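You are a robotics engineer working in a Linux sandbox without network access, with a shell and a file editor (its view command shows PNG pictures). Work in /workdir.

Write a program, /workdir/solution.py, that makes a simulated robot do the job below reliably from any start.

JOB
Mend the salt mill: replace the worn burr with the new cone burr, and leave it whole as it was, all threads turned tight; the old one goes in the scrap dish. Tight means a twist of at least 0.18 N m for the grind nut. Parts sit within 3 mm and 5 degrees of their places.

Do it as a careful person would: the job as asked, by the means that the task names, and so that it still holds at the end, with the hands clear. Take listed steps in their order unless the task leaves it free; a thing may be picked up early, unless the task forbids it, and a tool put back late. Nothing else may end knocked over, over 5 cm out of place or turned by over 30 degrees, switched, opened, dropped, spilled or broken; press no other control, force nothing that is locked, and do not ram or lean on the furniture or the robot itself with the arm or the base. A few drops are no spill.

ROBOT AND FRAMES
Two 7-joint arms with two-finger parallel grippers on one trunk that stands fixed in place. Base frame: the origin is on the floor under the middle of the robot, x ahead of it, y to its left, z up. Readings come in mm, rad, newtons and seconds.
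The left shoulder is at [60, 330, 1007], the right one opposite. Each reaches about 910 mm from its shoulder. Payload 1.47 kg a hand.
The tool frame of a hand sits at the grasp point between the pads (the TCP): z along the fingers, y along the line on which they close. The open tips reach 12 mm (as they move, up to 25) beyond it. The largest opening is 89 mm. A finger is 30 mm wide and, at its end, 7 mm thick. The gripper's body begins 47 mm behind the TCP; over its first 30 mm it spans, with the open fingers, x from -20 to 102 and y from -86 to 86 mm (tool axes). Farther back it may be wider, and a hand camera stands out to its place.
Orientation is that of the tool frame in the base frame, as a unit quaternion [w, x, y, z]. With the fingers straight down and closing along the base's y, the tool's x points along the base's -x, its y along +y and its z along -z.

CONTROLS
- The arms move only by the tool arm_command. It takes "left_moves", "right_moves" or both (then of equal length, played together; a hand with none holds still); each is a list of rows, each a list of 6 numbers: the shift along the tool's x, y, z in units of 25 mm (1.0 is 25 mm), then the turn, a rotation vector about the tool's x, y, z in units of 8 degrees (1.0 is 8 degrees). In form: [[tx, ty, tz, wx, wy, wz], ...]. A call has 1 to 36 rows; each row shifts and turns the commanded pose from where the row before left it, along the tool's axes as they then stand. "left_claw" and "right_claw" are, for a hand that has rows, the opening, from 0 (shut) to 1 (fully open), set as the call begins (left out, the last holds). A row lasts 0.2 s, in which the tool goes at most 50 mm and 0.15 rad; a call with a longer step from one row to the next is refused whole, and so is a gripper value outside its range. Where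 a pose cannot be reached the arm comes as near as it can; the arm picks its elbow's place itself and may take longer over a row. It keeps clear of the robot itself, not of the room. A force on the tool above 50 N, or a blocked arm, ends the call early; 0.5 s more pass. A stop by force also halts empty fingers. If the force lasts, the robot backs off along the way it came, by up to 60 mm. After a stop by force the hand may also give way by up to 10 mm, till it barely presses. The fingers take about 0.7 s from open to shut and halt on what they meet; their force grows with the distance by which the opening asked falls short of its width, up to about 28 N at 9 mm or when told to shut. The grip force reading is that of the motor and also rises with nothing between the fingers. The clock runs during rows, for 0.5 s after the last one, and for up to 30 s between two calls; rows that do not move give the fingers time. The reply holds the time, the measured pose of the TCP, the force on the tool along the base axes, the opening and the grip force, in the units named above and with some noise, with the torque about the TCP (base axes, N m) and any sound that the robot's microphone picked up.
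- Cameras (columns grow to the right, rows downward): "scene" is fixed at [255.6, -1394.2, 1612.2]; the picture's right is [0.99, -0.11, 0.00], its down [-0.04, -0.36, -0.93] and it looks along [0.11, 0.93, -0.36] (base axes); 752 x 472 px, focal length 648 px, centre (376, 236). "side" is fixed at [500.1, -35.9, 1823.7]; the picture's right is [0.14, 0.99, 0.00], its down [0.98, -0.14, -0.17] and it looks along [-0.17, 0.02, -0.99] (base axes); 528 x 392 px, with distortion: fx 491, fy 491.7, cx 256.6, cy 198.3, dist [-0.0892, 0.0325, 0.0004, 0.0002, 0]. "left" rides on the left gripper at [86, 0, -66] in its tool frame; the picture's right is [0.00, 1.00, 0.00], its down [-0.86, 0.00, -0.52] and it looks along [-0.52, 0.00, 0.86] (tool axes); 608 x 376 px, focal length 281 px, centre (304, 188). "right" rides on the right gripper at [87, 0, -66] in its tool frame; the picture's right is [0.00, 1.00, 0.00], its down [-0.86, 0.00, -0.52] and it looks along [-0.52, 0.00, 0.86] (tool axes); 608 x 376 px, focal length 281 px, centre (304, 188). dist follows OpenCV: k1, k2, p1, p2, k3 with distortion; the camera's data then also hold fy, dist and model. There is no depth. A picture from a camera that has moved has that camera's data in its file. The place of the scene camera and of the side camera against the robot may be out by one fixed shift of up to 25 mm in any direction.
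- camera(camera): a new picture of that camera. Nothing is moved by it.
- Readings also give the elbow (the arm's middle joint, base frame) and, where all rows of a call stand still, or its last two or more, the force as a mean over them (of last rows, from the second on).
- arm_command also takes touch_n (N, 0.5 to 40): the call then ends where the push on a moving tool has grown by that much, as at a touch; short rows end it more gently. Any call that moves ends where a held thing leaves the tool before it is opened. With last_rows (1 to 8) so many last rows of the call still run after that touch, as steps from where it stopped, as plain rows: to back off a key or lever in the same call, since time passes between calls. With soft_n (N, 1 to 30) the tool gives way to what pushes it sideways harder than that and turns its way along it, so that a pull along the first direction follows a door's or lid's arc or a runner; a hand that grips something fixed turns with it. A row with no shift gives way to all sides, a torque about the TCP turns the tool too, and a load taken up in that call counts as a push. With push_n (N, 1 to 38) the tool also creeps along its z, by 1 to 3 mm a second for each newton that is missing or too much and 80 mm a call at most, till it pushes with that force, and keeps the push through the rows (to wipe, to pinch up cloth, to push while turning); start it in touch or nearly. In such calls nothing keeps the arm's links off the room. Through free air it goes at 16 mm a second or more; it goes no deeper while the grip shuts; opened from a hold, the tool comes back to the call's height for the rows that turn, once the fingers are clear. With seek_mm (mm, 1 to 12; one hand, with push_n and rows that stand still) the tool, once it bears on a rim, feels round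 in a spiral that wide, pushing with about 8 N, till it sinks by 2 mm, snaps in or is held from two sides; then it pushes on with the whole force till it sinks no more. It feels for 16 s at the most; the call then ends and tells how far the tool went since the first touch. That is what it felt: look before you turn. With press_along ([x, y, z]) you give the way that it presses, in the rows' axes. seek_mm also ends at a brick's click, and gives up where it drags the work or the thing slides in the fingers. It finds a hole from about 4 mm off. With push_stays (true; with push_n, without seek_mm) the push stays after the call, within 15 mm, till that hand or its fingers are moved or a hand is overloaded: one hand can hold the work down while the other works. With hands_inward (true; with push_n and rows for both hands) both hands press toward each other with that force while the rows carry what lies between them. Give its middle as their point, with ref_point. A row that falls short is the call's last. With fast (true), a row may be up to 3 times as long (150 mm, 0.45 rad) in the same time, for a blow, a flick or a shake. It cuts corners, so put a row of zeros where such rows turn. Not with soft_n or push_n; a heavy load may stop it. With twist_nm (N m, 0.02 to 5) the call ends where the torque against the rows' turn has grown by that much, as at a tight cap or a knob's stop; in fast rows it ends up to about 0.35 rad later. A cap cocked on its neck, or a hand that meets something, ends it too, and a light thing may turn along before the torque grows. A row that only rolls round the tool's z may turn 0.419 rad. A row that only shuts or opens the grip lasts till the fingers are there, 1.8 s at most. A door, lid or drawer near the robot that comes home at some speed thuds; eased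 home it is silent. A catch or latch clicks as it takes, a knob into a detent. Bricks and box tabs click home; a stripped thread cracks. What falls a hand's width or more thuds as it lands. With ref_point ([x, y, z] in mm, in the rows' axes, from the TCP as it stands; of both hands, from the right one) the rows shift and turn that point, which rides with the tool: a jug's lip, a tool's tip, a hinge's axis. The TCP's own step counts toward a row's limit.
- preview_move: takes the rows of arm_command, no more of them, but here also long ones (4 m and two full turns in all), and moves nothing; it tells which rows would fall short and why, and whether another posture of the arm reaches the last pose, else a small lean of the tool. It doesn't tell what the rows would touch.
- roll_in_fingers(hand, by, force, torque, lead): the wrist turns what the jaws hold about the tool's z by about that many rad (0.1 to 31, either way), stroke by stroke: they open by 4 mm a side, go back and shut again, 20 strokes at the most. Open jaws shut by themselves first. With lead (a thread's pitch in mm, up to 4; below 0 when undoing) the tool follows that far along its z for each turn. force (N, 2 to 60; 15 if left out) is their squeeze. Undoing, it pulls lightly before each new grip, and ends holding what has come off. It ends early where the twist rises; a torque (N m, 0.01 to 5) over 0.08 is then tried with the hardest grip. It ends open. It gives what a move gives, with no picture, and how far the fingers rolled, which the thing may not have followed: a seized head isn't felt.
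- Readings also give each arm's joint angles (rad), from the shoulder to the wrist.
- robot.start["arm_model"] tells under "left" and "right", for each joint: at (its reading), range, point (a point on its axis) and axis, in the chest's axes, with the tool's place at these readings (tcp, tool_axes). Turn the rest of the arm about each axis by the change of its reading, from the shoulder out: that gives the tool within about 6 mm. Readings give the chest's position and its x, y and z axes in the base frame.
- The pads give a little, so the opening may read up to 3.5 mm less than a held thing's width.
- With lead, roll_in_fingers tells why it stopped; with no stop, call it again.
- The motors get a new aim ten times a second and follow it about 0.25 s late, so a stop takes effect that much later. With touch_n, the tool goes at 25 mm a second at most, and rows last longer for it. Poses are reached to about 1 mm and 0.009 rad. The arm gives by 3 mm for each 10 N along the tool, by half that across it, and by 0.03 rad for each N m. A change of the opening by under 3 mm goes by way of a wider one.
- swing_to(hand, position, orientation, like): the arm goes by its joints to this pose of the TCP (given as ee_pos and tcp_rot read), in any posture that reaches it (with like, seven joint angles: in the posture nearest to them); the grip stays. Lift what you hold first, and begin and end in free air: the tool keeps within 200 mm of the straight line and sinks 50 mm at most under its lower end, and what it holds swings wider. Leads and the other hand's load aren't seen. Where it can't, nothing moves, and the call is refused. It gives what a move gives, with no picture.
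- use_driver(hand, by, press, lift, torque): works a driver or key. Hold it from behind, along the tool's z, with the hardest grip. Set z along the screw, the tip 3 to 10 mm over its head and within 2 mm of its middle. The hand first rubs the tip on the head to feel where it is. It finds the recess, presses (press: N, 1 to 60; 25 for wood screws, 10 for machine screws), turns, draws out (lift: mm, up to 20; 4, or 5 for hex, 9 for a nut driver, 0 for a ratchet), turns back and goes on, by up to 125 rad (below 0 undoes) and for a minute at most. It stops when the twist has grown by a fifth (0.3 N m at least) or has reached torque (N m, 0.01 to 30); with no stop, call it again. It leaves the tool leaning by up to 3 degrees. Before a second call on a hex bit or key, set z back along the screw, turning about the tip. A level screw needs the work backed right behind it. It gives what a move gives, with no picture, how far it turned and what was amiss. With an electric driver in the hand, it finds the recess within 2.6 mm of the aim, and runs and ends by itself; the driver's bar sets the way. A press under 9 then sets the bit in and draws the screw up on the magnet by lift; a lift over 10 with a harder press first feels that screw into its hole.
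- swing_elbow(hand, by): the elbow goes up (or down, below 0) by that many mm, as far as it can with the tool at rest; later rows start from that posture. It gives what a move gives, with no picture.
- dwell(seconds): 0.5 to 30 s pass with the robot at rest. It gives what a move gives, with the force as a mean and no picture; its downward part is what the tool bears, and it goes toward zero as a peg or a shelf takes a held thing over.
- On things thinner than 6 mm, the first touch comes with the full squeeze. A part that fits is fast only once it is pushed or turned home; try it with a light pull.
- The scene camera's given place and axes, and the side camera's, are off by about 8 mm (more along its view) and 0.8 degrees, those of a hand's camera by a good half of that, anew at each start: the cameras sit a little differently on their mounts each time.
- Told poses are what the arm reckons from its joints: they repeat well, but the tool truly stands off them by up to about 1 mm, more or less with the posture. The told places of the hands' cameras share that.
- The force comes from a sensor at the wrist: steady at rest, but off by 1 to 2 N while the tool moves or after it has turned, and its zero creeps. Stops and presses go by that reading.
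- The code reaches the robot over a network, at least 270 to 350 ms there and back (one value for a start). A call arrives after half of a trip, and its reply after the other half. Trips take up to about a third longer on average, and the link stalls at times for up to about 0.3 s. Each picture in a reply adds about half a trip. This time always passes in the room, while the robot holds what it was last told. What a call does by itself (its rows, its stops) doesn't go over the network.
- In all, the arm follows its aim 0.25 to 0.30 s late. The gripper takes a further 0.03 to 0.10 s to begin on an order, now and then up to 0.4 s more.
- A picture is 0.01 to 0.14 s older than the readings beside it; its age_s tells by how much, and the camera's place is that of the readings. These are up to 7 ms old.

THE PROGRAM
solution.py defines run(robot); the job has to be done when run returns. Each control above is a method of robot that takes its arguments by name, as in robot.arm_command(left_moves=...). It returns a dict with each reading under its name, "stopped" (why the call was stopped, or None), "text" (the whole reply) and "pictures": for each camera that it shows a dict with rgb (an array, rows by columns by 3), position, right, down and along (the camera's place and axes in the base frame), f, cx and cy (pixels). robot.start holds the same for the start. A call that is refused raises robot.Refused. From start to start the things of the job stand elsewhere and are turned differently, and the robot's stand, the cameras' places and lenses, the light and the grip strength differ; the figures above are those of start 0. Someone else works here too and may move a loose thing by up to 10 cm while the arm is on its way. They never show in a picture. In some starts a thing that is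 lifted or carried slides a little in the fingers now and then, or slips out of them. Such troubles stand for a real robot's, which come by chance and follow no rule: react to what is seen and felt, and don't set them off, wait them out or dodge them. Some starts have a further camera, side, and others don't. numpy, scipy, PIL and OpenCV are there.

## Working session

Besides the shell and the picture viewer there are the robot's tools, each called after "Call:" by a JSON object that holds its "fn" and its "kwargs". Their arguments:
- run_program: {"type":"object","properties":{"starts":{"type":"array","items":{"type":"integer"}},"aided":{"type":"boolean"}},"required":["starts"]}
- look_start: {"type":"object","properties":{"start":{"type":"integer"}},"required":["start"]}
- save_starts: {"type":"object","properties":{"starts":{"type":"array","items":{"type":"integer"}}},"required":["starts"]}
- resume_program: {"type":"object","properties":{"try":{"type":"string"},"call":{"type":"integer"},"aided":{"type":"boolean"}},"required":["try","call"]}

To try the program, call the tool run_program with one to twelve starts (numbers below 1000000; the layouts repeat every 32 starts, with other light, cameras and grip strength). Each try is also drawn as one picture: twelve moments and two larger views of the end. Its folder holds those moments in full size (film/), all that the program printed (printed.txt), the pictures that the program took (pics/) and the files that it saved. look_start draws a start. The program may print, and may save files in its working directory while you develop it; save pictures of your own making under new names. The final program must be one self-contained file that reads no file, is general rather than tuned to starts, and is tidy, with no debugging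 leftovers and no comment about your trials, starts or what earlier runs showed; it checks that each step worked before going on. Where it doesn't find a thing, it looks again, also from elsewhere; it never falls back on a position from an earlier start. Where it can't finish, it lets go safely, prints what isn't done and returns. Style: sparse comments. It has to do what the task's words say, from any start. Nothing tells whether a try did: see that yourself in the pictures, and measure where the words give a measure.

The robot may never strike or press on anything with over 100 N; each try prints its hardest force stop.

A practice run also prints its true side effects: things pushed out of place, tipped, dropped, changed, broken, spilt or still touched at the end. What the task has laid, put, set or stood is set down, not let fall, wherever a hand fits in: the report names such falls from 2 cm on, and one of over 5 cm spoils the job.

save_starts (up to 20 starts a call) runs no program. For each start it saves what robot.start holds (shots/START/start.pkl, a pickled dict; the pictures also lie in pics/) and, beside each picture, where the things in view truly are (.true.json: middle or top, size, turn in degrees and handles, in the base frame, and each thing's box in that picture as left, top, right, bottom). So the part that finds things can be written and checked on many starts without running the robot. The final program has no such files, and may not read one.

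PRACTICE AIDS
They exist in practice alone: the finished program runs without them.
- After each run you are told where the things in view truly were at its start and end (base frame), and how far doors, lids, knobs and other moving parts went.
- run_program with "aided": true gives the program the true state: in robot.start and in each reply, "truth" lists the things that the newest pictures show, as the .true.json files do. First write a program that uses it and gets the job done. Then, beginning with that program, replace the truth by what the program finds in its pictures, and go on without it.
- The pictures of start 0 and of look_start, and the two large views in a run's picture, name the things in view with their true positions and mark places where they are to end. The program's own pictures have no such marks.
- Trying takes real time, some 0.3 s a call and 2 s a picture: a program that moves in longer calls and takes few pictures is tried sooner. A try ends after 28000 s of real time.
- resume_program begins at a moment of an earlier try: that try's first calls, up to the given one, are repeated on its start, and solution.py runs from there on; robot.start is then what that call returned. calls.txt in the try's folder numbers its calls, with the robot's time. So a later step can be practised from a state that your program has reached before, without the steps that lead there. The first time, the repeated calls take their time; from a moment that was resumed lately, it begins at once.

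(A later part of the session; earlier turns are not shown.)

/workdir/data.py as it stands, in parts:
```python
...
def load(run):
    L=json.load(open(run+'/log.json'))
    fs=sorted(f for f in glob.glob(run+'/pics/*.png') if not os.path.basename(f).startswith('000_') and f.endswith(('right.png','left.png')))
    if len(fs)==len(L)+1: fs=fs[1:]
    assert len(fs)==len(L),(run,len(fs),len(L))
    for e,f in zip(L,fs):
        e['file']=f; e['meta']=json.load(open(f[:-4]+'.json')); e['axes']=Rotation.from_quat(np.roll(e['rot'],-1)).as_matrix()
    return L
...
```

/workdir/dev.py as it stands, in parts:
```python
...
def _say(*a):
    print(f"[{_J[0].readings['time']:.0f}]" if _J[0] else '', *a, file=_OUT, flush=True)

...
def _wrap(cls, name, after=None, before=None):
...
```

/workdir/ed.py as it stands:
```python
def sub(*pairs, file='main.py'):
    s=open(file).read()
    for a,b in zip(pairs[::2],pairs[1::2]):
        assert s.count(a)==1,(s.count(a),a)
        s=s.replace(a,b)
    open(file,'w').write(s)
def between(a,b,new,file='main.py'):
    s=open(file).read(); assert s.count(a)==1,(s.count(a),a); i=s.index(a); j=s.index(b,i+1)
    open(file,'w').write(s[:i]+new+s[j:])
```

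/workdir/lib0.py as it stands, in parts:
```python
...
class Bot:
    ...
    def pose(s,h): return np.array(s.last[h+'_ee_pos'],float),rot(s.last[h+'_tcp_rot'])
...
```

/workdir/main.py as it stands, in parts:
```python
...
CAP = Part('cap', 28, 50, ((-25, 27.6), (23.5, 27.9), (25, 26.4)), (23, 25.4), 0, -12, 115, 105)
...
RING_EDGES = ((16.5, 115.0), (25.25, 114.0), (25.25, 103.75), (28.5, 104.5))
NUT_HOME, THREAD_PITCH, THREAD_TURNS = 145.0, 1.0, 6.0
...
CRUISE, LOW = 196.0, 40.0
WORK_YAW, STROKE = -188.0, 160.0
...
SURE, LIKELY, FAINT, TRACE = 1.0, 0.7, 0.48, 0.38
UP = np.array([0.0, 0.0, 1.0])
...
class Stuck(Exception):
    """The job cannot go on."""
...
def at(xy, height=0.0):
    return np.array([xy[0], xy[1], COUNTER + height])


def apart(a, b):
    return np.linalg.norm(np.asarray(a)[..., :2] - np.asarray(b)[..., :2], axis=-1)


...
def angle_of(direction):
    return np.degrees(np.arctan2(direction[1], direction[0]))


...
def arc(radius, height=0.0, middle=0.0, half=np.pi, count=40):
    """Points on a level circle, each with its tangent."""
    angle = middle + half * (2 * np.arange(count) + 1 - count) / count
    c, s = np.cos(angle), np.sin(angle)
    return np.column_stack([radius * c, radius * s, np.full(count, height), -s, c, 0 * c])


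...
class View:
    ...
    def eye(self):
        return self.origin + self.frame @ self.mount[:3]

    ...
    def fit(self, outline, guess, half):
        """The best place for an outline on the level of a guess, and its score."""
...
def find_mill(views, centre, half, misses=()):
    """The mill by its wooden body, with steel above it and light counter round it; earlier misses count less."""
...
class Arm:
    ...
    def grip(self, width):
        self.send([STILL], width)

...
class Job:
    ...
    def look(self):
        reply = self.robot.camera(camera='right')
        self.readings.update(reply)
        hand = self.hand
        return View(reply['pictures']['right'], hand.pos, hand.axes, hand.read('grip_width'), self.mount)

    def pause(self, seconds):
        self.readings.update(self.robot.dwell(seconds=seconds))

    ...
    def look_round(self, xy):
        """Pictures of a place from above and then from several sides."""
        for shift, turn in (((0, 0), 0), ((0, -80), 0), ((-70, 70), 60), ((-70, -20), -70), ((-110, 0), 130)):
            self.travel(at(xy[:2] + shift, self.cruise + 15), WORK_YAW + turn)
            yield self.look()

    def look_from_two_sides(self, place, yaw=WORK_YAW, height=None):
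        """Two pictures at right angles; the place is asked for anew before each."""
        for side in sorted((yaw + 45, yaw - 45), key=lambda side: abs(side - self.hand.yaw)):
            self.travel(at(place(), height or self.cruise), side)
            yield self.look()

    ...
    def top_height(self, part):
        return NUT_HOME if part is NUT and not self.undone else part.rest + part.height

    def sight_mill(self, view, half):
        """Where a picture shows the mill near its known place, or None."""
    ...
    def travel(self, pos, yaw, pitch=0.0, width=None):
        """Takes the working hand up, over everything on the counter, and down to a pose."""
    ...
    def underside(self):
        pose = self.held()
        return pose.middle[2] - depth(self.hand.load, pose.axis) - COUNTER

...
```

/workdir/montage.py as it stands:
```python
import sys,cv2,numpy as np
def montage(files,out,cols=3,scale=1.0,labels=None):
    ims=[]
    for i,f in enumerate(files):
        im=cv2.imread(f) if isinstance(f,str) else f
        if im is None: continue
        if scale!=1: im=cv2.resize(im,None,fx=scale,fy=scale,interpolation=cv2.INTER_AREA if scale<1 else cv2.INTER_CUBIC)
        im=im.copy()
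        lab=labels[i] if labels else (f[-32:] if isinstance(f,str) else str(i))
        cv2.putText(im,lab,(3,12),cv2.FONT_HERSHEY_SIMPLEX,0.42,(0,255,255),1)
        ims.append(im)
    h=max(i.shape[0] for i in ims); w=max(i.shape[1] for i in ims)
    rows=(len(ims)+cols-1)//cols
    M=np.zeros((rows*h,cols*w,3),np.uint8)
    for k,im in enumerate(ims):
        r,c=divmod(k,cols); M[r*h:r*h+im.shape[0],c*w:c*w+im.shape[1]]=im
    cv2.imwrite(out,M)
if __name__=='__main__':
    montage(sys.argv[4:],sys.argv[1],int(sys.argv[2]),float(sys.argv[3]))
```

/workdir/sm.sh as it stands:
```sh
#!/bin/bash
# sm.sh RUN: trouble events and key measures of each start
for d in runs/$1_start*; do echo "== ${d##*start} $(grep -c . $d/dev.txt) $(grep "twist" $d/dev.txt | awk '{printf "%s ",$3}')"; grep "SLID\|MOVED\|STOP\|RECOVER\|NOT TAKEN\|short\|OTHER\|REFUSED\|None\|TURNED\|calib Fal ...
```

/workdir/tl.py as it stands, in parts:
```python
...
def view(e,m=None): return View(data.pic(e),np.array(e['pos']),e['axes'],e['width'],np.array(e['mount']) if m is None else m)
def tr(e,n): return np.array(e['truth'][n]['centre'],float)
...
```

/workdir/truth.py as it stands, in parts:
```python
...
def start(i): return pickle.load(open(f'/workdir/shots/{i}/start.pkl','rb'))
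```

```bash
cd /workdir; cat tl.py | head -30; cat > t42.py <<'E'
from tl import *
for run in ('050_start109','050_start65','050_start100','050_start85'):
    L=data.load('runs/'+run)
    E=[e for e in L if 'two_sides' in e['tag']][:2]
    for e in E:
        v=view(e,np.array(e['mount'])); t=tr(e,'salt mill'); out=[]
        for gap in (-5,0,2.5,5,10):
            spot,score=v.fit(arc(CAP.profile[-1][1],155+gap,count=48),at(t),22)
            out.append(f"{gap:+}: {score:.2f} off {apart(spot,t):.1f}")
        print(run[-8:],' | '.join(out))
E
python3 t42.py; ./sm.sh 050 6 | cut -c1-130
```

```text
from main import *; import data, pickle, time, cv2
from montage import montage
np.set_printoptions(precision=2,suppress=True,linewidth=200)
def view(e,m=None): return View(data.pic(e),np.array(e['pos']),e['axes'],e['width'],np.array(e['mount']) if m is None else m)
def tr(e,n): return np.array(e['truth'][n]['centre'],float)
def final_mount(L): return np.array(L[-1]['mount'])
NAMES={CAP:'mill cap',NUT:'grind nut',WORN:'worn burr',NEW:'cone burr'}
def draw(e,v,part,pose,size=None,out=240):
    im=cv2.imread(e['file']); p=v.project(pose.middle)
    size=size or int(3.6*part.radius*v.focal/np.linalg.norm(v.eye-pose.middle))+6; z=out/size
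    c=cv2.resize(cv2.getRectSubPix(im,(size,size),tuple(map(float,p))),(out,out),interpolation=cv2.INTER_CUBIC)
    for q in v.project(pose.middle+outline(part,pose.axis,v.eye-pose.middle)[:,:3]):
        q=(q-p+size/2)*z-0.5; cv2.circle(c,(int(round(q[0])),int(round(q[1]))),1,(0,255,0),-1)
    return c
start109 -5: 0.81 off 4.1 | +0: 1.87 off 1.2 | +2.5: 1.46 off 4.1 | +5: 1.30 off 6.4 | +10: 0.79 off 12.2
start109 -5: 0.75 off 5.7 | +0: 1.47 off 0.9 | +2.5: 1.39 off 0.7 | +5: 1.71 off 4.4 | +10: 0.71 off 8.4
_start65 -5: 0.81 off 4.3 | +0: 1.82 off 0.4 | +2.5: 1.33 off 2.8 | +5: 1.85 off 5.2 | +10: 0.75 off 9.9
_start65 -5: 0.80 off 5.2 | +0: 1.54 off 0.5 | +2.5: 1.43 off 1.1 | +5: 1.98 off 4.4 | +10: 0.73 off 7.9
start100 -5: 0.89 off 3.8 | +0: 1.83 off 0.6 | +2.5: 1.41 off 3.4 | +5: 1.61 off 5.2 | +10: 0.78 off 10.1
start100 -5: 0.89 off 5.1 | +0: 1.36 off 0.7 | +2.5: 1.25 off 2.4 | +5: 1.59 off 4.6 | +10: 0.73 off 7.9
_start85 -5: 0.79 off 3.6 | +0: 1.13 off 0.7 | +2.5: 0.90 off 4.7 | +5: 0.85 off 6.3 | +10: 0.64 off 11.6
_start85 -5: 0.82 off 6.2 | +0: 1.28 off 0.1 | +2.5: 1.15 off 2.3 | +5: 1.17 off 5.6 | +10: 0.70 off 9.5
== 100 6 
== 101 6 
== 106 6 
== 109 6 
== 110 70 0.36 
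== 112 89 0.39 
[46] calib False [-6.3 5.5 -3.5] [-0.1 -0. 0.3] [-0.1 -0.3]
[700] STOP left the tool
[713] examine [ 608.2 -307.7] cap None true [ 495. -357. 915.] (180, 4)
[741] RECOVER ['new burr', 'nut'] {'cap': ([ 496. , -356.6, 915. ])}
[782] OTHER END cap [ 496. -355. 915.] [0. 0. 1.] err [1. 2.] (180, 4)
[807] MOVED mill cap [495, -354, 918] [491, -356, 918] tilt 90
== 65 6 
== 70 6 
== 83 70 0.38 
[306] MOVED cone burr [693, 72, 903] [617, 43, 903] tilt 0
[324] examine [691.9 71.5] new burr None true [617. 43. 903.] (0, 5)
[334] examine [645. 155.] new burr None true [617. 43. 903.] (0, 5)
== 85 97 0.28 
[328] STOP left the tool
[342] examine [ 567.1 -187.7] new burr None true [ 634. -214. 903.] (180, 25)
[364] RECOVER [] {'cap': ([ 530. , -360. , 915.1]), 'nut': ([ 510., -460., 897.]), 'new burr': ([ 633.7, -214.3, 903. ])}
[484] TURNED new burr [ 550.8 -539.9 904.3] [-0.4 -0.9 -0. ] err [ 0.8 -0.9] (90, 157) call 233
[531] MOVED cone burr [550, -539, 904] [558, -541, 904] tilt 6
[534] TURNED new burr [ 549. -539. 903.] [ 0. -0. 1.] err [-10. 3.] (0, 94) call 261
```

```bash
cd /workdir && cat > e14.py <<'E'
from ed import sub, between
sub("NUT_HOME, THREAD_PITCH, THREAD_TURNS = 145.0, 1.0, 6.0\n", "NUT_HOME, THREAD_PITCH, THREAD_TURNS = 145.0, 1.0, 6.0\nCAP_GAPS = (0, 5, 10)\n")
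between("    def look_from_two_sides(", "    def look_closely", '''    def look_from_two_sides(self, xy, yaw=WORK_YAW, height=None):
        views = []
        for side in sorted((yaw + 45, yaw - 45), key=lambda side: abs(side - self.hand.yaw)):
            self.travel(at(xy, height or self.cruise), side)
            views.append(self.look())
        return views

''')
sub("return list(self.look_from_two_sides(lambda: pose.middle, yaw, next(roomy, CRUISE)))", "return self.look_from_two_sides(pose.middle, yaw, next(roomy, CRUISE))",
    "self.look_from_two_sides(lambda: xy, yaw)", "self.look_from_two_sides(xy, yaw)")
between("    def sight_mill(", "    def height_on_mill", '''    def sight_mill(self, view, half, gap=0):
        """Where a picture shows the mill near its known place, or None. A loose cap stands high by a gap."""
        if CAP in self.stack:
            edges = arc(CAP.profile[-1][1], self.top_height(CAP) + gap, count=48)
        else:
            toward = np.radians(angle_of(view.eye[:2] - self.mill))
            edges = np.vstack([arc(*edge, toward, 1.75, 30) for edge in RING_EDGES])
        spot, score = view.fit(edges, at(self.mill), half)
        return spot[:2] if score > LIKELY else None

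    def mill_in_place(self):
        view = self.look()
        spots = (self.sight_mill(view, 8, gap) for gap in CAP_GAPS)
        return any(spot is not None and apart(spot, self.mill) < 3.5 for spot in spots)

    def centre_on_mill(self):
        """Crosses two lines of sight to the mill's axis; where it has gone, looks round for it."""
        for _ in range(4):
            views = self.look_from_two_sides(self.mill)
            for gap in CAP_GAPS:
                spots = [self.sight_mill(view, 22, gap) for view in views]
                if all(spot is not None for spot in spots) and apart(*spots) < 4:
                    across = [np.cross(at(spot) - view.eye, UP)[:2] for view, spot in zip(views, spots)]
                    self.mill = np.linalg.solve(across, np.sum(np.multiply(across, spots), 1))
                    return views
            if not self.holding:
                self.pause(2)
                found = find_mill(list(self.look_round(self.mill)), self.mill, 150)
                self.mill = self.mill if found is None else found
        raise Stuck('the mill was lost from sight')

''')
E
python3 e14.py && awk 'length>120{print FILENAME": "FNR}' main.py; cat > t43.py <<'E'
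from tl import *
import glob
# replay every logged pair of centring views through the new test
n=0; bad=[]; errs=[]
for d in sorted(glob.glob('runs/050_*')+glob.glob('runs/038_*')):
    L=data.load(d); E=[e for e in L if 'centre_on_mill' in e['tag'] and 'two_sides' in e['tag']]
    for a,b in zip(E[::2],E[1::2]):
        j=Job.__new__(Job); j.undone=0; j.mill=np.array(a['mill']); t=tr(b,'salt mill')
        c=b['truth'].get('mill cap'); j.stack=[CAP] if c and apart(c['centre'],t)<6 and c['centre'][2]>1000 and not b['held'] else []
        V=[view(a),view(b)]; got=None
        for gap in CAP_GAPS:
            s=[j.sight_mill(v,22,gap) for v in V]
            if all(x is not None for x in s) and apart(*s)<4:
                ac=[np.cross(at(x)-v.eye,UP)[:2] for v,x in zip(V,s)]; got=np.linalg.solve(ac,np.sum(np.multiply(ac,s),1)); break
        n+=1
        if got is None or gap: bad.append((d[-12:],a['call'],gap,got is None))
        else: errs.append(apart(got,t))
print(n,bad,np.percentile(errs,[50,95,100]))
E
python3 t43.py; grep -h "\] twist" runs/0[2-5]*/dev.txt | awk '{print $3}' | sort -n | tr '\n' ' '; echo; sed -n '/^\[69[0-9]\]/,$p' runs/050_start112/dev.txt | cut -c1-150 | head -12; grep -B3 -A2 "STOP" runs/050_start85/dev.txt | cut -c1-150; grep "twist\|stroke stop" runs/050_start85/dev.txt
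```

```text
246 [] [0.66 1.43 1.88]
0.28 0.33 0.35 0.36 0.36 0.36 0.37 0.37 0.38 0.38 0.38 0.38 0.38 0.38 0.38 0.38 0.38 0.38 0.38 0.38 0.39 0.39 0.39 0.39 0.39 0.39 0.39 0.39 0.4 0.4 0.4 0.4 0.41 0.41 0.41 0.41 0.41 0.41 0.41 0.41 0.42 0.42 0.42 0.42 0.43 0.43 0.44 
[314]   examine [ 599.5 -183.8] new burr [ 600.5 -184.7  903. ] [0. 0. 1.] err [-0.5 -0.7] (0, 58.0)
[314]   angles new burr [-164.9    0.     0. ]
[328] picked new burr in_hand [-0.2 -0.5 26.2] [ 0. -0. -1.] true [ 0.4 -0.4 26.2] (0, 59.0)
[328] STOP stopped in row 8 (right hand): the held thing left the tool; the commanded pose is now the measured one
[342]     recognise 257 0.23 new burr [ 549.1 -176.1  903.9] [-0.9  0.3  0.3] err [-84.9  37.9] (180, 25.0)
[342]   examine [ 567.1 -187.7] new burr None true [ 634. -214.  903.] (180, 25.0)
[798]   stroke stop 145.2 -216 [0.05, -0.02, -0.22]
[805] twist 0.28 -146 [494.0, -195.0, 1028.0]
```

```bash
cd /workdir && cp main.py main_v8.py && cat > inject.py <<'E'

# practice only: let each part fall once on the shaft and once from over the mill
_done = set()
def _drop(where):
    def before(j, *a):
        p = j.hand.load
        if p and (where, p) not in _done and apart(j.hand.pos, j.mill) < 10:
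            _done.add((where, p))
            if where == 'over' and _rng.random() < 0.35: return
            _say('DROP', where, p.name, round(j.underside()))
            j.hand.grip(2 * p.radius + 5)
    return before
_wrap(Job, 'carry', before=_drop('off'))
_wrap(Job, 'check_grip', before=_drop('over'))
_run2 = run
def run(robot):
    global _rng
    _rng = np.random.default_rng(int(abs(robot.start['left_ee_pos'][0] * 10)))
    _run2(robot)
E
cat main.py dev.py inject.py > solution.py && python3 -c "import solution" && rm -f dev.txt
```

```text
(no output)
```

Call:
{"fn": "run_program", "kwargs": {"starts": [109,65,70,100,101,106,96], "aided": true}}

```text
start 109: the program ran to its end; ended at 893 s after 491 calls; force stops 0; side effects: none; picture: runs/051_start109/film.png
truly, at the start (base frame, mm): salt mill middle [599.0, -155.0, 962.0], turned -107.0 degrees; cone burr middle [563.0, -52.0, 903.0], turned 138.0 degrees; mill cap middle [599.0, -155.0, 1020.0], turned -107.0 degrees; scrap top [631.0, 46.0, 894.0], turned -82.0 degrees; scrap dish middle [631.0, 46.0, 900.0], turned -82.0 degrees
truly, at the end (base frame, mm): salt mill middle [598.0, -155.0, 962.0], turned -109.0 degrees; cone burr middle [598.0, -156.0, 1008.0], turned 43.0 degrees; mill cap middle [598.0, -155.0, 1020.0], turned -108.0 degrees; worn burr middle [635.0, 45.0, 907.0], turned -111.0 degrees; scrap top [631.0, 46.0, 894.0], turned -82.0 degrees
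truly, parts that move: kettle switch turns from 0 (shut) to 14 (open) degrees: 0 at the start, 0 to 0 on the way, 0 at the end; kitchen scale tare button slides from 0 (shut) to 2 (open) mm: -0 at the start, -0 to -0 on the way, -0 at the end; kettle lid turns from 0 (shut) to 82 (open) degrees: -0 at the start, -0 to -0 on the way, -0 at the end; cutlery drawer slides from 0 (shut) to 420 (open) mm: 0 at the start, 0 to 0 on the way, 0 at the end; cloth drawer slides from 0 (shut) to 420 (open) mm: 0 at the start, 0 to 0 on the way, 0 at the end; store cupboard door turns from 0 (shut) to 100 (open) degrees: 0 at the start, 0 to 0 on the way, 0 at the end
The mill is mended.

start 65: the program ran to its end; ended at 816 s after 454 calls; force stops 0; side effects: none; picture: runs/051_start65/film.png
truly, at the start (base frame, mm): salt mill middle [522.0, -60.0, 962.0], turned -100.0 degrees; cone burr middle [502.0, 16.0, 903.0], turned -121.0 degrees; mill cap middle [522.0, -60.0, 1020.0], turned -100.0 degrees; scrap top [465.0, 178.0, 894.0], turned 129.0 degrees; scrap dish middle [465.0, 178.0, 900.0], turned 129.0 degrees; teaspoon middle [620.0, 150.0, 897.0], turned -90.0 degrees; kitchen scale tare button middle [654.0, -145.0, 909.0], slid to -0.0 (shut 0.0, open 2.0); kettle switch middle [713.0, 113.0, 928.0], turned to 0.0 degrees (shut 0.0, open 14.0)
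truly, at the end (base frame, mm): salt mill middle [522.0, -62.0, 962.0], turned -101.0 degrees; cone burr middle [521.0, -62.0, 1008.0], turned 131.0 degrees; mill cap middle [522.0, -62.0, 1020.0], turned -103.0 degrees; worn burr middle [465.0, 179.0, 907.0], turned -102.0 degrees; scrap top [465.0, 178.0, 894.0], turned 129.0 degrees; scrap dish middle [465.0, 178.0, 900.0], turned 129.0 degrees; cereal bowl middle [690.0, -280.0, 921.0], turned -90.0 degrees; kitchen scale tare button middle [654.0, -145.0, 909.0], slid to -0.0 (shut 0.0, open 2.0)
truly, parts that move: kitchen scale tare button slides from 0 (shut) to 2 (open) mm: -0 at the start, -0 to -0 on the way, -0 at the end; kettle switch turns from 0 (shut) to 14 (open) degrees: 0 at the start, 0 to 0 on the way, 0 at the end; kettle lid turns from 0 (shut) to 82 (open) degrees: -0 at the start, -0 to -0 on the way, -0 at the end; cloth drawer slides from 0 (shut) to 420 (open) mm: 0 at the start, 0 to 0 on the way, 0 at the end; store cupboard door turns from 0 (shut) to 100 (open) degrees: 0 at the start, 0 to 0 on the way, 0 at the end
The mill is mended.

start 70: the program ran to its end; ended at 856 s after 457 calls; force stops 0; side effects: none; picture: runs/051_start70/film.png
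truly, at the start (base frame, mm): salt mill middle [491.0, -188.0, 962.0], turned -45.0 degrees; cone burr middle [499.0, 15.0, 903.0], turned 9.0 degrees; mill cap middle [491.0, -188.0, 1020.0], turned -45.0 degrees; scrap top [483.0, 121.0, 894.0], turned -102.0 degrees; scrap dish middle [483.0, 121.0, 900.0], turned -102.0 degrees
truly, at the end (base frame, mm): salt mill middle [492.0, -186.0, 962.0], turned -42.0 degrees; cone burr middle [492.0, -186.0, 1008.0], turned 64.0 degrees; mill cap middle [492.0, -186.0, 1020.0], turned -42.0 degrees; worn burr middle [483.0, 123.0, 907.0], turned -50.0 degrees; scrap top [483.0, 121.0, 894.0], turned -102.0 degrees; kitchen scale tare button middle [654.0, -245.0, 909.0], slid to -0.0 (shut 0.0, open 2.0); cereal bowl middle [690.0, -380.0, 921.0], turned -90.0 degrees; scrap dish middle [483.0, 121.0, 900.0], turned -102.0 degrees
truly, parts that move: kettle switch turns from 0 (shut) to 14 (open) degrees: 0 at the start, 0 to 0 on the way, 0 at the end; kettle lid turns from 0 (shut) to 82 (open) degrees: -0 at the start, -0 to -0 on the way, -0 at the end; kitchen scale tare button slides from 0 (shut) to 2 (open) mm: -0 at the start, -0 to -0 on the way, -0 at the end; cutlery drawer slides from 0 (shut) to 420 (open) mm: 0 at the start, 0 to 0 on the way, 0 at the end; cloth drawer slides from 0 (shut) to 420 (open) mm: 0 at the start, 0 to 0 on the way, 0 at the end; store cupboard door turns from 0 (shut) to 100 (open) degrees: 0 at the start, 0 to 0 on the way, 0 at the end
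The mill is mended.

start 100: the program ran to its end; ended at 931 s after 483 calls; force stops 0; side effects: none; picture: runs/051_start100/film.png
truly, at the start (base frame, mm): salt mill middle [655.0, -146.0, 962.0], turned -60.0 degrees; cone burr middle [682.0, 64.0, 903.0], turned 164.0 degrees; mill cap middle [655.0, -146.0, 1020.0], turned -60.0 degrees; scrap top [596.0, 163.0, 894.0], turned -106.0 degrees
truly, at the end (base frame, mm): salt mill middle [656.0, -146.0, 962.0], turned -63.0 degrees; cone burr middle [656.0, -147.0, 1008.0], turned 162.0 degrees; mill cap middle [666.0, -144.0, 1026.0], turned -55.0 degrees; worn burr middle [603.0, 163.0, 907.0], turned -54.0 degrees; scrap top [596.0, 163.0, 894.0], turned -106.0 degrees; scrap dish middle [596.0, 163.0, 900.0], turned -106.0 degrees
truly, parts that move: kitchen scale tare button slides from 0 (shut) to 2 (open) mm: -0 at the start, -0 to -0 on the way, -0 at the end; kettle switch turns from 0 (shut) to 14 (open) degrees: 0 at the start, 0 to 0 on the way, 0 at the end; kettle lid turns from 0 (shut) to 82 (open) degrees: -0 at the start, -0 to -0 on the way, -0 at the end; cutlery drawer slides from 0 (shut) to 420 (open) mm: 0 at the start, 0 to 0 on the way, 0 at the end; cloth drawer slides from 0 (shut) to 420 (open) mm: 0 at the start, 0 to 0 on the way, 0 at the end; store cupboard door turns from 0 (shut) to 100 (open) degrees: 0 at the start, 0 to 0 on the way, 0 at the end
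Stopped: the cap was not found on the counter. Not done: put the cap back.

start 101: the program ran to its end; ended at 1621 s after 866 calls; force stops 0; side effects: none; picture: runs/051_start101/film.png
truly, at the start (base frame, mm): salt mill middle [645.0, -245.0, 962.0], turned -29.0 degrees; cone burr middle [635.0, -147.0, 903.0], turned 179.0 degrees; mill cap middle [645.0, -245.0, 1020.0], turned -29.0 degrees; scrap top [616.0, 30.0, 894.0], turned -91.0 degrees
truly, at the end (base frame, mm): salt mill middle [645.0, -241.0, 962.0], turned -27.0 degrees; cone burr middle [645.0, -241.0, 1008.0], turned 91.0 degrees; grind nut middle [645.0, -241.0, 1028.0], turned 81.0 degrees; mill cap middle [628.0, -397.0, 918.0], turned -38.0 degrees; worn burr middle [616.0, 33.0, 907.0], turned -22.0 degrees; scrap top [616.0, 30.0, 894.0], turned -91.0 degrees
truly, parts that move: kitchen scale tare button slides from 0 (shut) to 2 (open) mm: -0 at the start, -0 to -0 on the way, -0 at the end; kettle switch turns from 0 (shut) to 14 (open) degrees: 0 at the start, 0 to 0 on the way, 0 at the end; kettle lid turns from 0 (shut) to 82 (open) degrees: -0 at the start, -0 to -0 on the way, -0 at the end; cutlery drawer slides from 0 (shut) to 420 (open) mm: 0 at the start, 0 to 0 on the way, 0 at the end; cloth drawer slides from 0 (shut) to 420 (open) mm: 0 at the start, 0 to 0 on the way, 0 at the end; store cupboard door turns from 0 (shut) to 100 (open) degrees: 0 at the start, 0 to 0 on the way, 0 at the end
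Stopped: the cap could not be stood upright. Not done: put the cap back.

start 106: the program ran to its end; ended at 850 s after 465 calls; force stops 0; side effects: none; picture: runs/051_start106/film.png
truly, at the start (base frame, mm): salt mill middle [567.0, -67.0, 962.0], turned -86.0 degrees; cone burr middle [448.0, 44.0, 903.0], turned 112.0 degrees; mill cap middle [567.0, -67.0, 1020.0], turned -86.0 degrees; scrap top [553.0, 110.0, 894.0], turned -126.0 degrees
truly, at the end (base frame, mm): salt mill middle [566.0, -71.0, 962.0], turned -87.0 degrees; cone burr middle [566.0, -71.0, 1008.0], turned 110.0 degrees; mill cap middle [566.0, -71.0, 1020.0], turned -85.0 degrees; worn burr middle [554.0, 109.0, 907.0], turned -83.0 degrees; scrap top [553.0, 110.0, 894.0], turned -126.0 degrees; kitchen scale tare button middle [704.0, -245.0, 909.0], slid to -0.0 (shut 0.0, open 2.0); cereal bowl middle [740.0, -380.0, 921.0], turned -90.0 degrees; scrap dish middle [553.0, 110.0, 900.0], turned -126.0 degrees
truly, parts that move: kettle switch turns from 0 (shut) to 14 (open) degrees: 0 at the start, 0 to 0 on the way, 0 at the end; kettle lid turns from 0 (shut) to 82 (open) degrees: -0 at the start, -0 to -0 on the way, -0 at the end; kitchen scale tare button slides from 0 (shut) to 2 (open) mm: -0 at the start, -0 to -0 on the way, -0 at the end; cutlery drawer slides from 0 (shut) to 420 (open) mm: 0 at the start, 0 to 0 on the way, 0 at the end; cloth drawer slides from 0 (shut) to 420 (open) mm: 0 at the start, 0 to 0 on the way, 0 at the end; store cupboard door turns from 0 (shut) to 100 (open) degrees: 0 at the start, 0 to 0 on the way, 0 at the end
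The mill is mended.

start 96: the program ran to its end; ended at 842 s after 459 calls; force stops 0; side effects: none; picture: runs/051_start96/film.png
truly, at the start (base frame, mm): salt mill middle [488.0, 19.0, 962.0], turned -90.0 degrees; cone burr middle [568.0, 72.0, 903.0], turned -152.0 degrees; mill cap middle [488.0, 19.0, 1020.0], turned -90.0 degrees; scrap top [506.0, -131.0, 894.0], turned 116.0 degrees; scrap dish middle [506.0, -131.0, 900.0], turned 116.0 degrees
truly, at the end (base frame, mm): salt mill middle [487.0, 20.0, 962.0], turned -86.0 degrees; cone burr middle [487.0, 20.0, 1008.0], turned 175.0 degrees; mill cap middle [487.0, 20.0, 1020.0], turned -88.0 degrees; worn burr middle [505.0, -128.0, 907.0], turned -80.0 degrees; scrap top [506.0, -131.0, 894.0], turned 116.0 degrees; scrap dish middle [506.0, -131.0, 900.0], turned 116.0 degrees; cereal bowl middle [740.0, -330.0, 921.0], turned -90.0 degrees; kitchen scale tare button middle [704.0, -195.0, 909.0], slid to -0.0 (shut 0.0, open 2.0)
truly, parts that move: kettle switch turns from 0 (shut) to 14 (open) degrees: 0 at the start, 0 to 0 on the way, 0 at the end; kettle lid turns from 0 (shut) to 82 (open) degrees: -0 at the start, -0 to -0 on the way, -0 at the end; kitchen scale tare button slides from 0 (shut) to 2 (open) mm: -0 at the start, -0 to -0 on the way, -0 at the end; cutlery drawer slides from 0 (shut) to 420 (open) mm: 0 at the start, 0 to 0 on the way, 0 at the end; store cupboard door turns from 0 (shut) to 100 (open) degrees: 0 at the start, 0 to 0 on the way, 0 at the end; cloth drawer slides from 0 (shut) to 420 (open) mm: 0 at the start, 0 to 0 on the way, 0 at the end
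The mill is mended.
```

```bash
cd /workdir; for s in 100 101; do echo "== $s"; awk '/DROP over cap/{f=1} f' runs/051_start$s/dev.txt | grep -v "recognise\|mill \[" | sed 's/array//g; s/\.0\b//g; s/  */ /g' | cut -c1-135 | head -$((s==100?10:52)); done; grep -h "SLID\|STOP" runs/051*/dev.txt | cut -c1-120 | head -20
```

```text
== 100
[816] DROP over cap 191
[816] SLID mill cap [-0. -0.2 13.3] [ 2.7 -0.4 96.1] tilt 17 tcp [656, -145.8, 1121.6]
[828] examine [ 656. -145.8] cap None true [ 666. -144. 1026.] (17, -55)
[839] examine [ 630. -125.] cap None true [ 666. -144. 1026.] (17, -55)
[885] examine [555. 195.] cap None true [ 666. -144. 1026.] (17, -55)
[931] END {'salt mill': ([656, -146, 962], -63, 0), 'mill cap': ([666, -144, 1026], -55, 17), 'worn burr': ([603, 163, 907], -54, 0)}
== 101
[100] SLID mill cap [ 0.4 -1.1 13.5] [-0.5 -1.  46.3] tilt 0 tcp [655.3, -147.0, 1067.3]
[289] SLID grind nut [ 1.7 -0.4 21.4] [ 0.8 -0.2 25.4] tilt 0 tcp [654.9, -147.7, 1059.4]
[398] SLID worn burr [ 0.   0.  26.6] [-0.1 -0.2 61.4] tilt 0 tcp [655.1, -148.2, 1069.4]
[816] SLID mill cap [-0.  -0.2 13.3] [ 2.7 -0.4 96.1] tilt 17 tcp [656.0, -145.8, 1121.6]
[102] SLID mill cap [-0.7  0.5 12.8] [ 0.2  0.3 47. ] tilt 0 tcp [644.8, -244.6, 1068.0]
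[307] SLID grind nut [ 0.   0.5 21. ] [-0.   0.4 25.1] tilt 0 tcp [644.6, -244.8, 1059.1]
[381] SLID grind nut [ 1.  -0.2 21.5] [ 1.   0.  55.2] tilt 0 tcp [630.2, -500.2, 958.2]
[388] SLID grind nut [ 1.   0.  55.2] [ 0.9  0.3 61.3] tilt 0 tcp [630.4, -500.0, 958.3]
[388] STOP stopped in row 1 (right hand): the held thing left the tool; the commanded pose is now the measured one
[479] SLID worn burr [ 0.4  0.4 26.1] [ 0.3  0.4 61.1] tilt 0 tcp [644.5, -243.3, 1069.1]
[546] SLID worn burr [-0.1  0.2 27.3] [-0.5  0.5 29.9] tilt 0 tcp [615.7, 32.4, 975.9]
[640] SLID grind nut [ 1.4 -0.4 20.3] [ 51.4 -68.7 194.4] tilt 173 tcp [643.6, -242.3, 1094.3]
[1171] SLID mill cap [-17.6   0.6  20.4] [-12.    0.3  25.6] tilt 50 tcp [631.9, -397.4, 946.2]
[1268] SLID mill cap [-0.1  0.5 12.6] [ 1.2  0.6 15.7] tilt 92 tcp [629.6, -397.2, 947.2]
[102] SLID mill cap [ 0.  -0.2 13.2] [-0.2  0.  47.5] tilt 0 tcp [567.0, -67.2, 1067.5]
[307] SLID grind nut [-0.4 -0.2 20.8] [-1.4  0.  25.8] tilt 0 tcp [567.4, -67.7, 1059.8]
[416] SLID worn burr [-0.6  0.3 27. ] [ 0.2  0.3 61. ] tilt 0 tcp [566.5, -69.0, 1069.0]
[524] SLID cone burr [ 0.4 -0.3 26.7] [-0.4  1.  87.7] tilt 0 tcp [566.5, -69.1, 1095.7]
[814] SLID mill cap [ 0.2 -0.4 13. ] [  0.    0.2 101.5] tilt 0 tcp [565.6, -70.4, 1122.5]
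[106] SLID mill cap [-0.5  0.1 14.2] [ 0.3 -1.1 47.3] tilt 0 tcp [598.5, -156.0, 1068.3]
```

```bash
cd /workdir && wc -l main.py && grep -nE "examine|angles|OTHER END|TURNED|picked|DROP|letter" runs/051_start101/dev.txt | tail -60
```

```text
1359 main.py
102:[836]   examine [ 610. -540.] grind nut [ 611.1 -539.9  897. ] [-0. -0. -1.] err [0.1 0.1] (180, 152.0)
103:[836]   angles grind nut [-140.8  -60.    90. ]
104:[850] picked grind nut in_hand [-11.1   0.   22.2] [-0.9  0.   0.5] true [-11.9   0.3  20.8] (180, 151.0)
106:[862] TURNED grind nut [ 611.  -539.8  903.6] [-0.8 -0.6 -0. ] err [-2.   2.2] (90, 129.0) call 464
109:[884]   examine [ 611.  -539.8] grind nut [ 612.  -541.4  903.6] [-0.8 -0.6  0. ] err [-1.   0.6] (90, 129.0)
110:[884]   angles grind nut [-140.  -60.   90.]
111:[900] picked grind nut in_hand [-3.1  0.  23. ] [-0.5 -0.  -0.9] true [-2.6  0.3 23. ] (90, 130.0)
113:[911] TURNED grind nut [ 611.6 -540.9  897.1] [-0.  0.  1.] err [-1.4  0.1] (0, 105.0) call 493
114:[920]   examine [ 611.6 -540.9] grind nut [ 612.1 -540.6  897. ] [0. 0. 1.] err [-0.9  0.4] (0, 105.0)
115:[920]   angles grind nut [-190.9    0.     0. ]
116:[935] picked grind nut in_hand [-0.5 -0.4 20.6] [ 0.  0. -1.] true [ 0.5  0.6 20.6] (1, 105.0)
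133:[1150]   examine [ 630. -400.] cap [ 629.6 -400.2  915. ] [0. 0. 1.] err [-0.4  0.8] (0, -22.0)
134:[1150]   angles cap [-187.    0.    0.]
135:[1156]   OTHER END cap [ 629.6 -399.7  915. ] [0. 0. 1.] err [-0.4  1.3] (0, -22.0)
136:[1156]   angles cap [-127.  -60.   90.]
137:[1170] picked cap in_hand [0.3 0.  9.3] [-0.9 -0.   0.5] true [0.5 0.8 9.7] (0, -22.0)
141:[1180] TURNED cap [ 629.1 -400.8  917.8] [-0.6 -0.8  0. ] err [0.1 0.2] (90, -37.0) call 631
144:[1203]   examine [ 629.1 -400.8] cap [ 628.5 -400.6  917.9] [-0.6 -0.8  0. ] err [-0.5  0.4] (90, -37.0)
145:[1203]   angles cap [-125.  -60.   90.]
146:[1222] picked cap in_hand [-0.2  0.   9.7] [-0.5 -0.  -0.9] true [-0.3  0.8 11.3] (90, -35.0)
148:[1234] TURNED cap [ 628.6 -400.7  915.1] [-0.  0.  1.] err [0.6 0.3] (180, -46.0) call 660
149:[1243]   examine [ 628.6 -400.7] cap [ 628.3 -398.6  915. ] [0. 0. 1.] err [0.3 2.4] (180, -46.0)
150:[1243]   angles cap [-186.9    0.     0. ]
151:[1248]   OTHER END cap [ 628.  -398.8  915. ] [0. 0. 1.] err [-0.   2.2] (180, -46.0)
152:[1248]   angles cap [-126.9  -60.    90. ]
153:[1266] picked cap in_hand [-1.2  0.  10.8] [-0.9 -0.   0.5] true [-0.2  0.6 12.5] (180, -46.0)
156:[1278] TURNED cap [ 626.4 -402.3  917.9] [-0.6 -0.8  0. ] err [-0.6 -0.3] (90, -37.0) call 684
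159:[1301]   examine [ 626.4 -402.3] cap [ 626.6 -402.   917.9] [-0.6 -0.8  0. ] err [-0.4 -0. ] (90, -37.0)
160:[1301]   angles cap [-125.  -60.   90.]
161:[1315] picked cap in_hand [ 0.   0.  10.1] [-0.5 -0.  -0.9] true [-0.6  0.6 10.8] (90, -35.0)
163:[1327] TURNED cap [ 626.4 -401.8  915.3] [-0. -0.  1.] err [-0.6  0.2] (0, -24.0) call 710
164:[1335]   examine [ 626.4 -401.8] cap [ 626.6 -401.7  915. ] [0. 0. 1.] err [-0.4  0.3] (0, -24.0)
165:[1335]   angles cap [-187.2    0.     0. ]
166:[1340]   OTHER END cap [ 626.7 -401.3  915. ] [0. 0. 1.] err [-0.3  0.7] (0, -24.0)
167:[1340]   angles cap [-127.2  -60.    90. ]
168:[1359] picked cap in_hand [-0.4  0.  10. ] [-0.9 -0.   0.5] true [ 0.1  0.  10.9] (0, -24.0)
170:[1370] TURNED cap [ 625.4 -401.8  918.1] [-0.6 -0.8 -0. ] err [-2.6  2.2] (90, -37.0) call 734
173:[1395]   examine [ 625.4 -401.8] cap [ 627.4 -404.2  917.9] [-0.6 -0.8  0. ] err [-0.6 -0.2] (90, -37.0)
174:[1395]   angles cap [-125.  -60.   90.]
175:[1416] picked cap in_hand [-0.3  0.   9.6] [-0.5  0.  -0.9] true [-0.4  0.4  9.3] (90, -34.0)
177:[1428] TURNED cap [ 627.8 -404.5  915.2] [-0. -0.  1.] err [-0.2  0.5] (180, -53.0) call 763
178:[1436]   examine [ 627.8 -404.5] cap [ 628.4 -402.6  915. ] [0. 0. 1.] err [0.4 2.4] (180, -53.0)
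179:[1436]   angles cap [-187.3    0.     0. ]
180:[1441]   OTHER END cap [ 628.6 -402.8  915. ] [0. 0. 1.] err [0.6 2.2] (180, -53.0)
181:[1441]   angles cap [-127.3  -60.    90. ]
182:[1458] picked cap in_hand [-0.1  0.   9.6] [-0.9 -0.   0.5] true [ 0.2  0.5 10.2] (180, -53.0)
186:[1470] TURNED cap [ 626.2 -404.2  918. ] [-0.6 -0.8 -0. ] err [-2.8  2.8] (90, -37.0) call 786
189:[1494]   examine [ 626.2 -404.2] cap [ 628.2 -406.7  917.9] [-0.6 -0.8  0. ] err [-0.8  0.3] (90, -37.0)
190:[1494]   angles cap [-125.  -60.   90.]
191:[1512] picked cap in_hand [-0.2  0.  10. ] [-0.5 -0.  -0.9] true [ 0.4  0.2 10.8] (90, -34.0)
193:[1523] TURNED cap [ 628.3 -406.7  915.3] [-0.  0.  1.] err [0.3 0.3] (0, -24.0) call 814
194:[1532]   examine [ 628.3 -406.7] cap [ 628.1 -406.   915. ] [0. 0. 1.] err [0.1 1. ] (0, -24.0)
195:[1532]   angles cap [-187.6    0.     0. ]
196:[1537]   OTHER END cap [ 628.4 -405.7  915. ] [0. 0. 1.] err [0.4 1.3] (0, -24.0)
197:[1537]   angles cap [-127.6  -60.    90. ]
198:[1556] picked cap in_hand [-0.8  0.   9.7] [-0.9  0.   0.5] true [-0.2  0.3 10.7] (0, -24.0)
200:[1567] TURNED cap [ 627.  -406.8  918.1] [-0.6 -0.8 -0. ] err [-3.   2.2] (90, -37.0) call 838
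203:[1592]   examine [ 627.  -406.8] cap [ 629.7 -409.   917.9] [-0.6 -0.8  0. ] err [-0.3 -0. ] (90, -37.0)
204:[1592]   angles cap [-130.    0.    0.]
205:[1605] picked cap in_hand [-0.2  0.  10.7] [-1. -0.  0.] true [ 0.   0.4 10.6] (90, -40.0)
```

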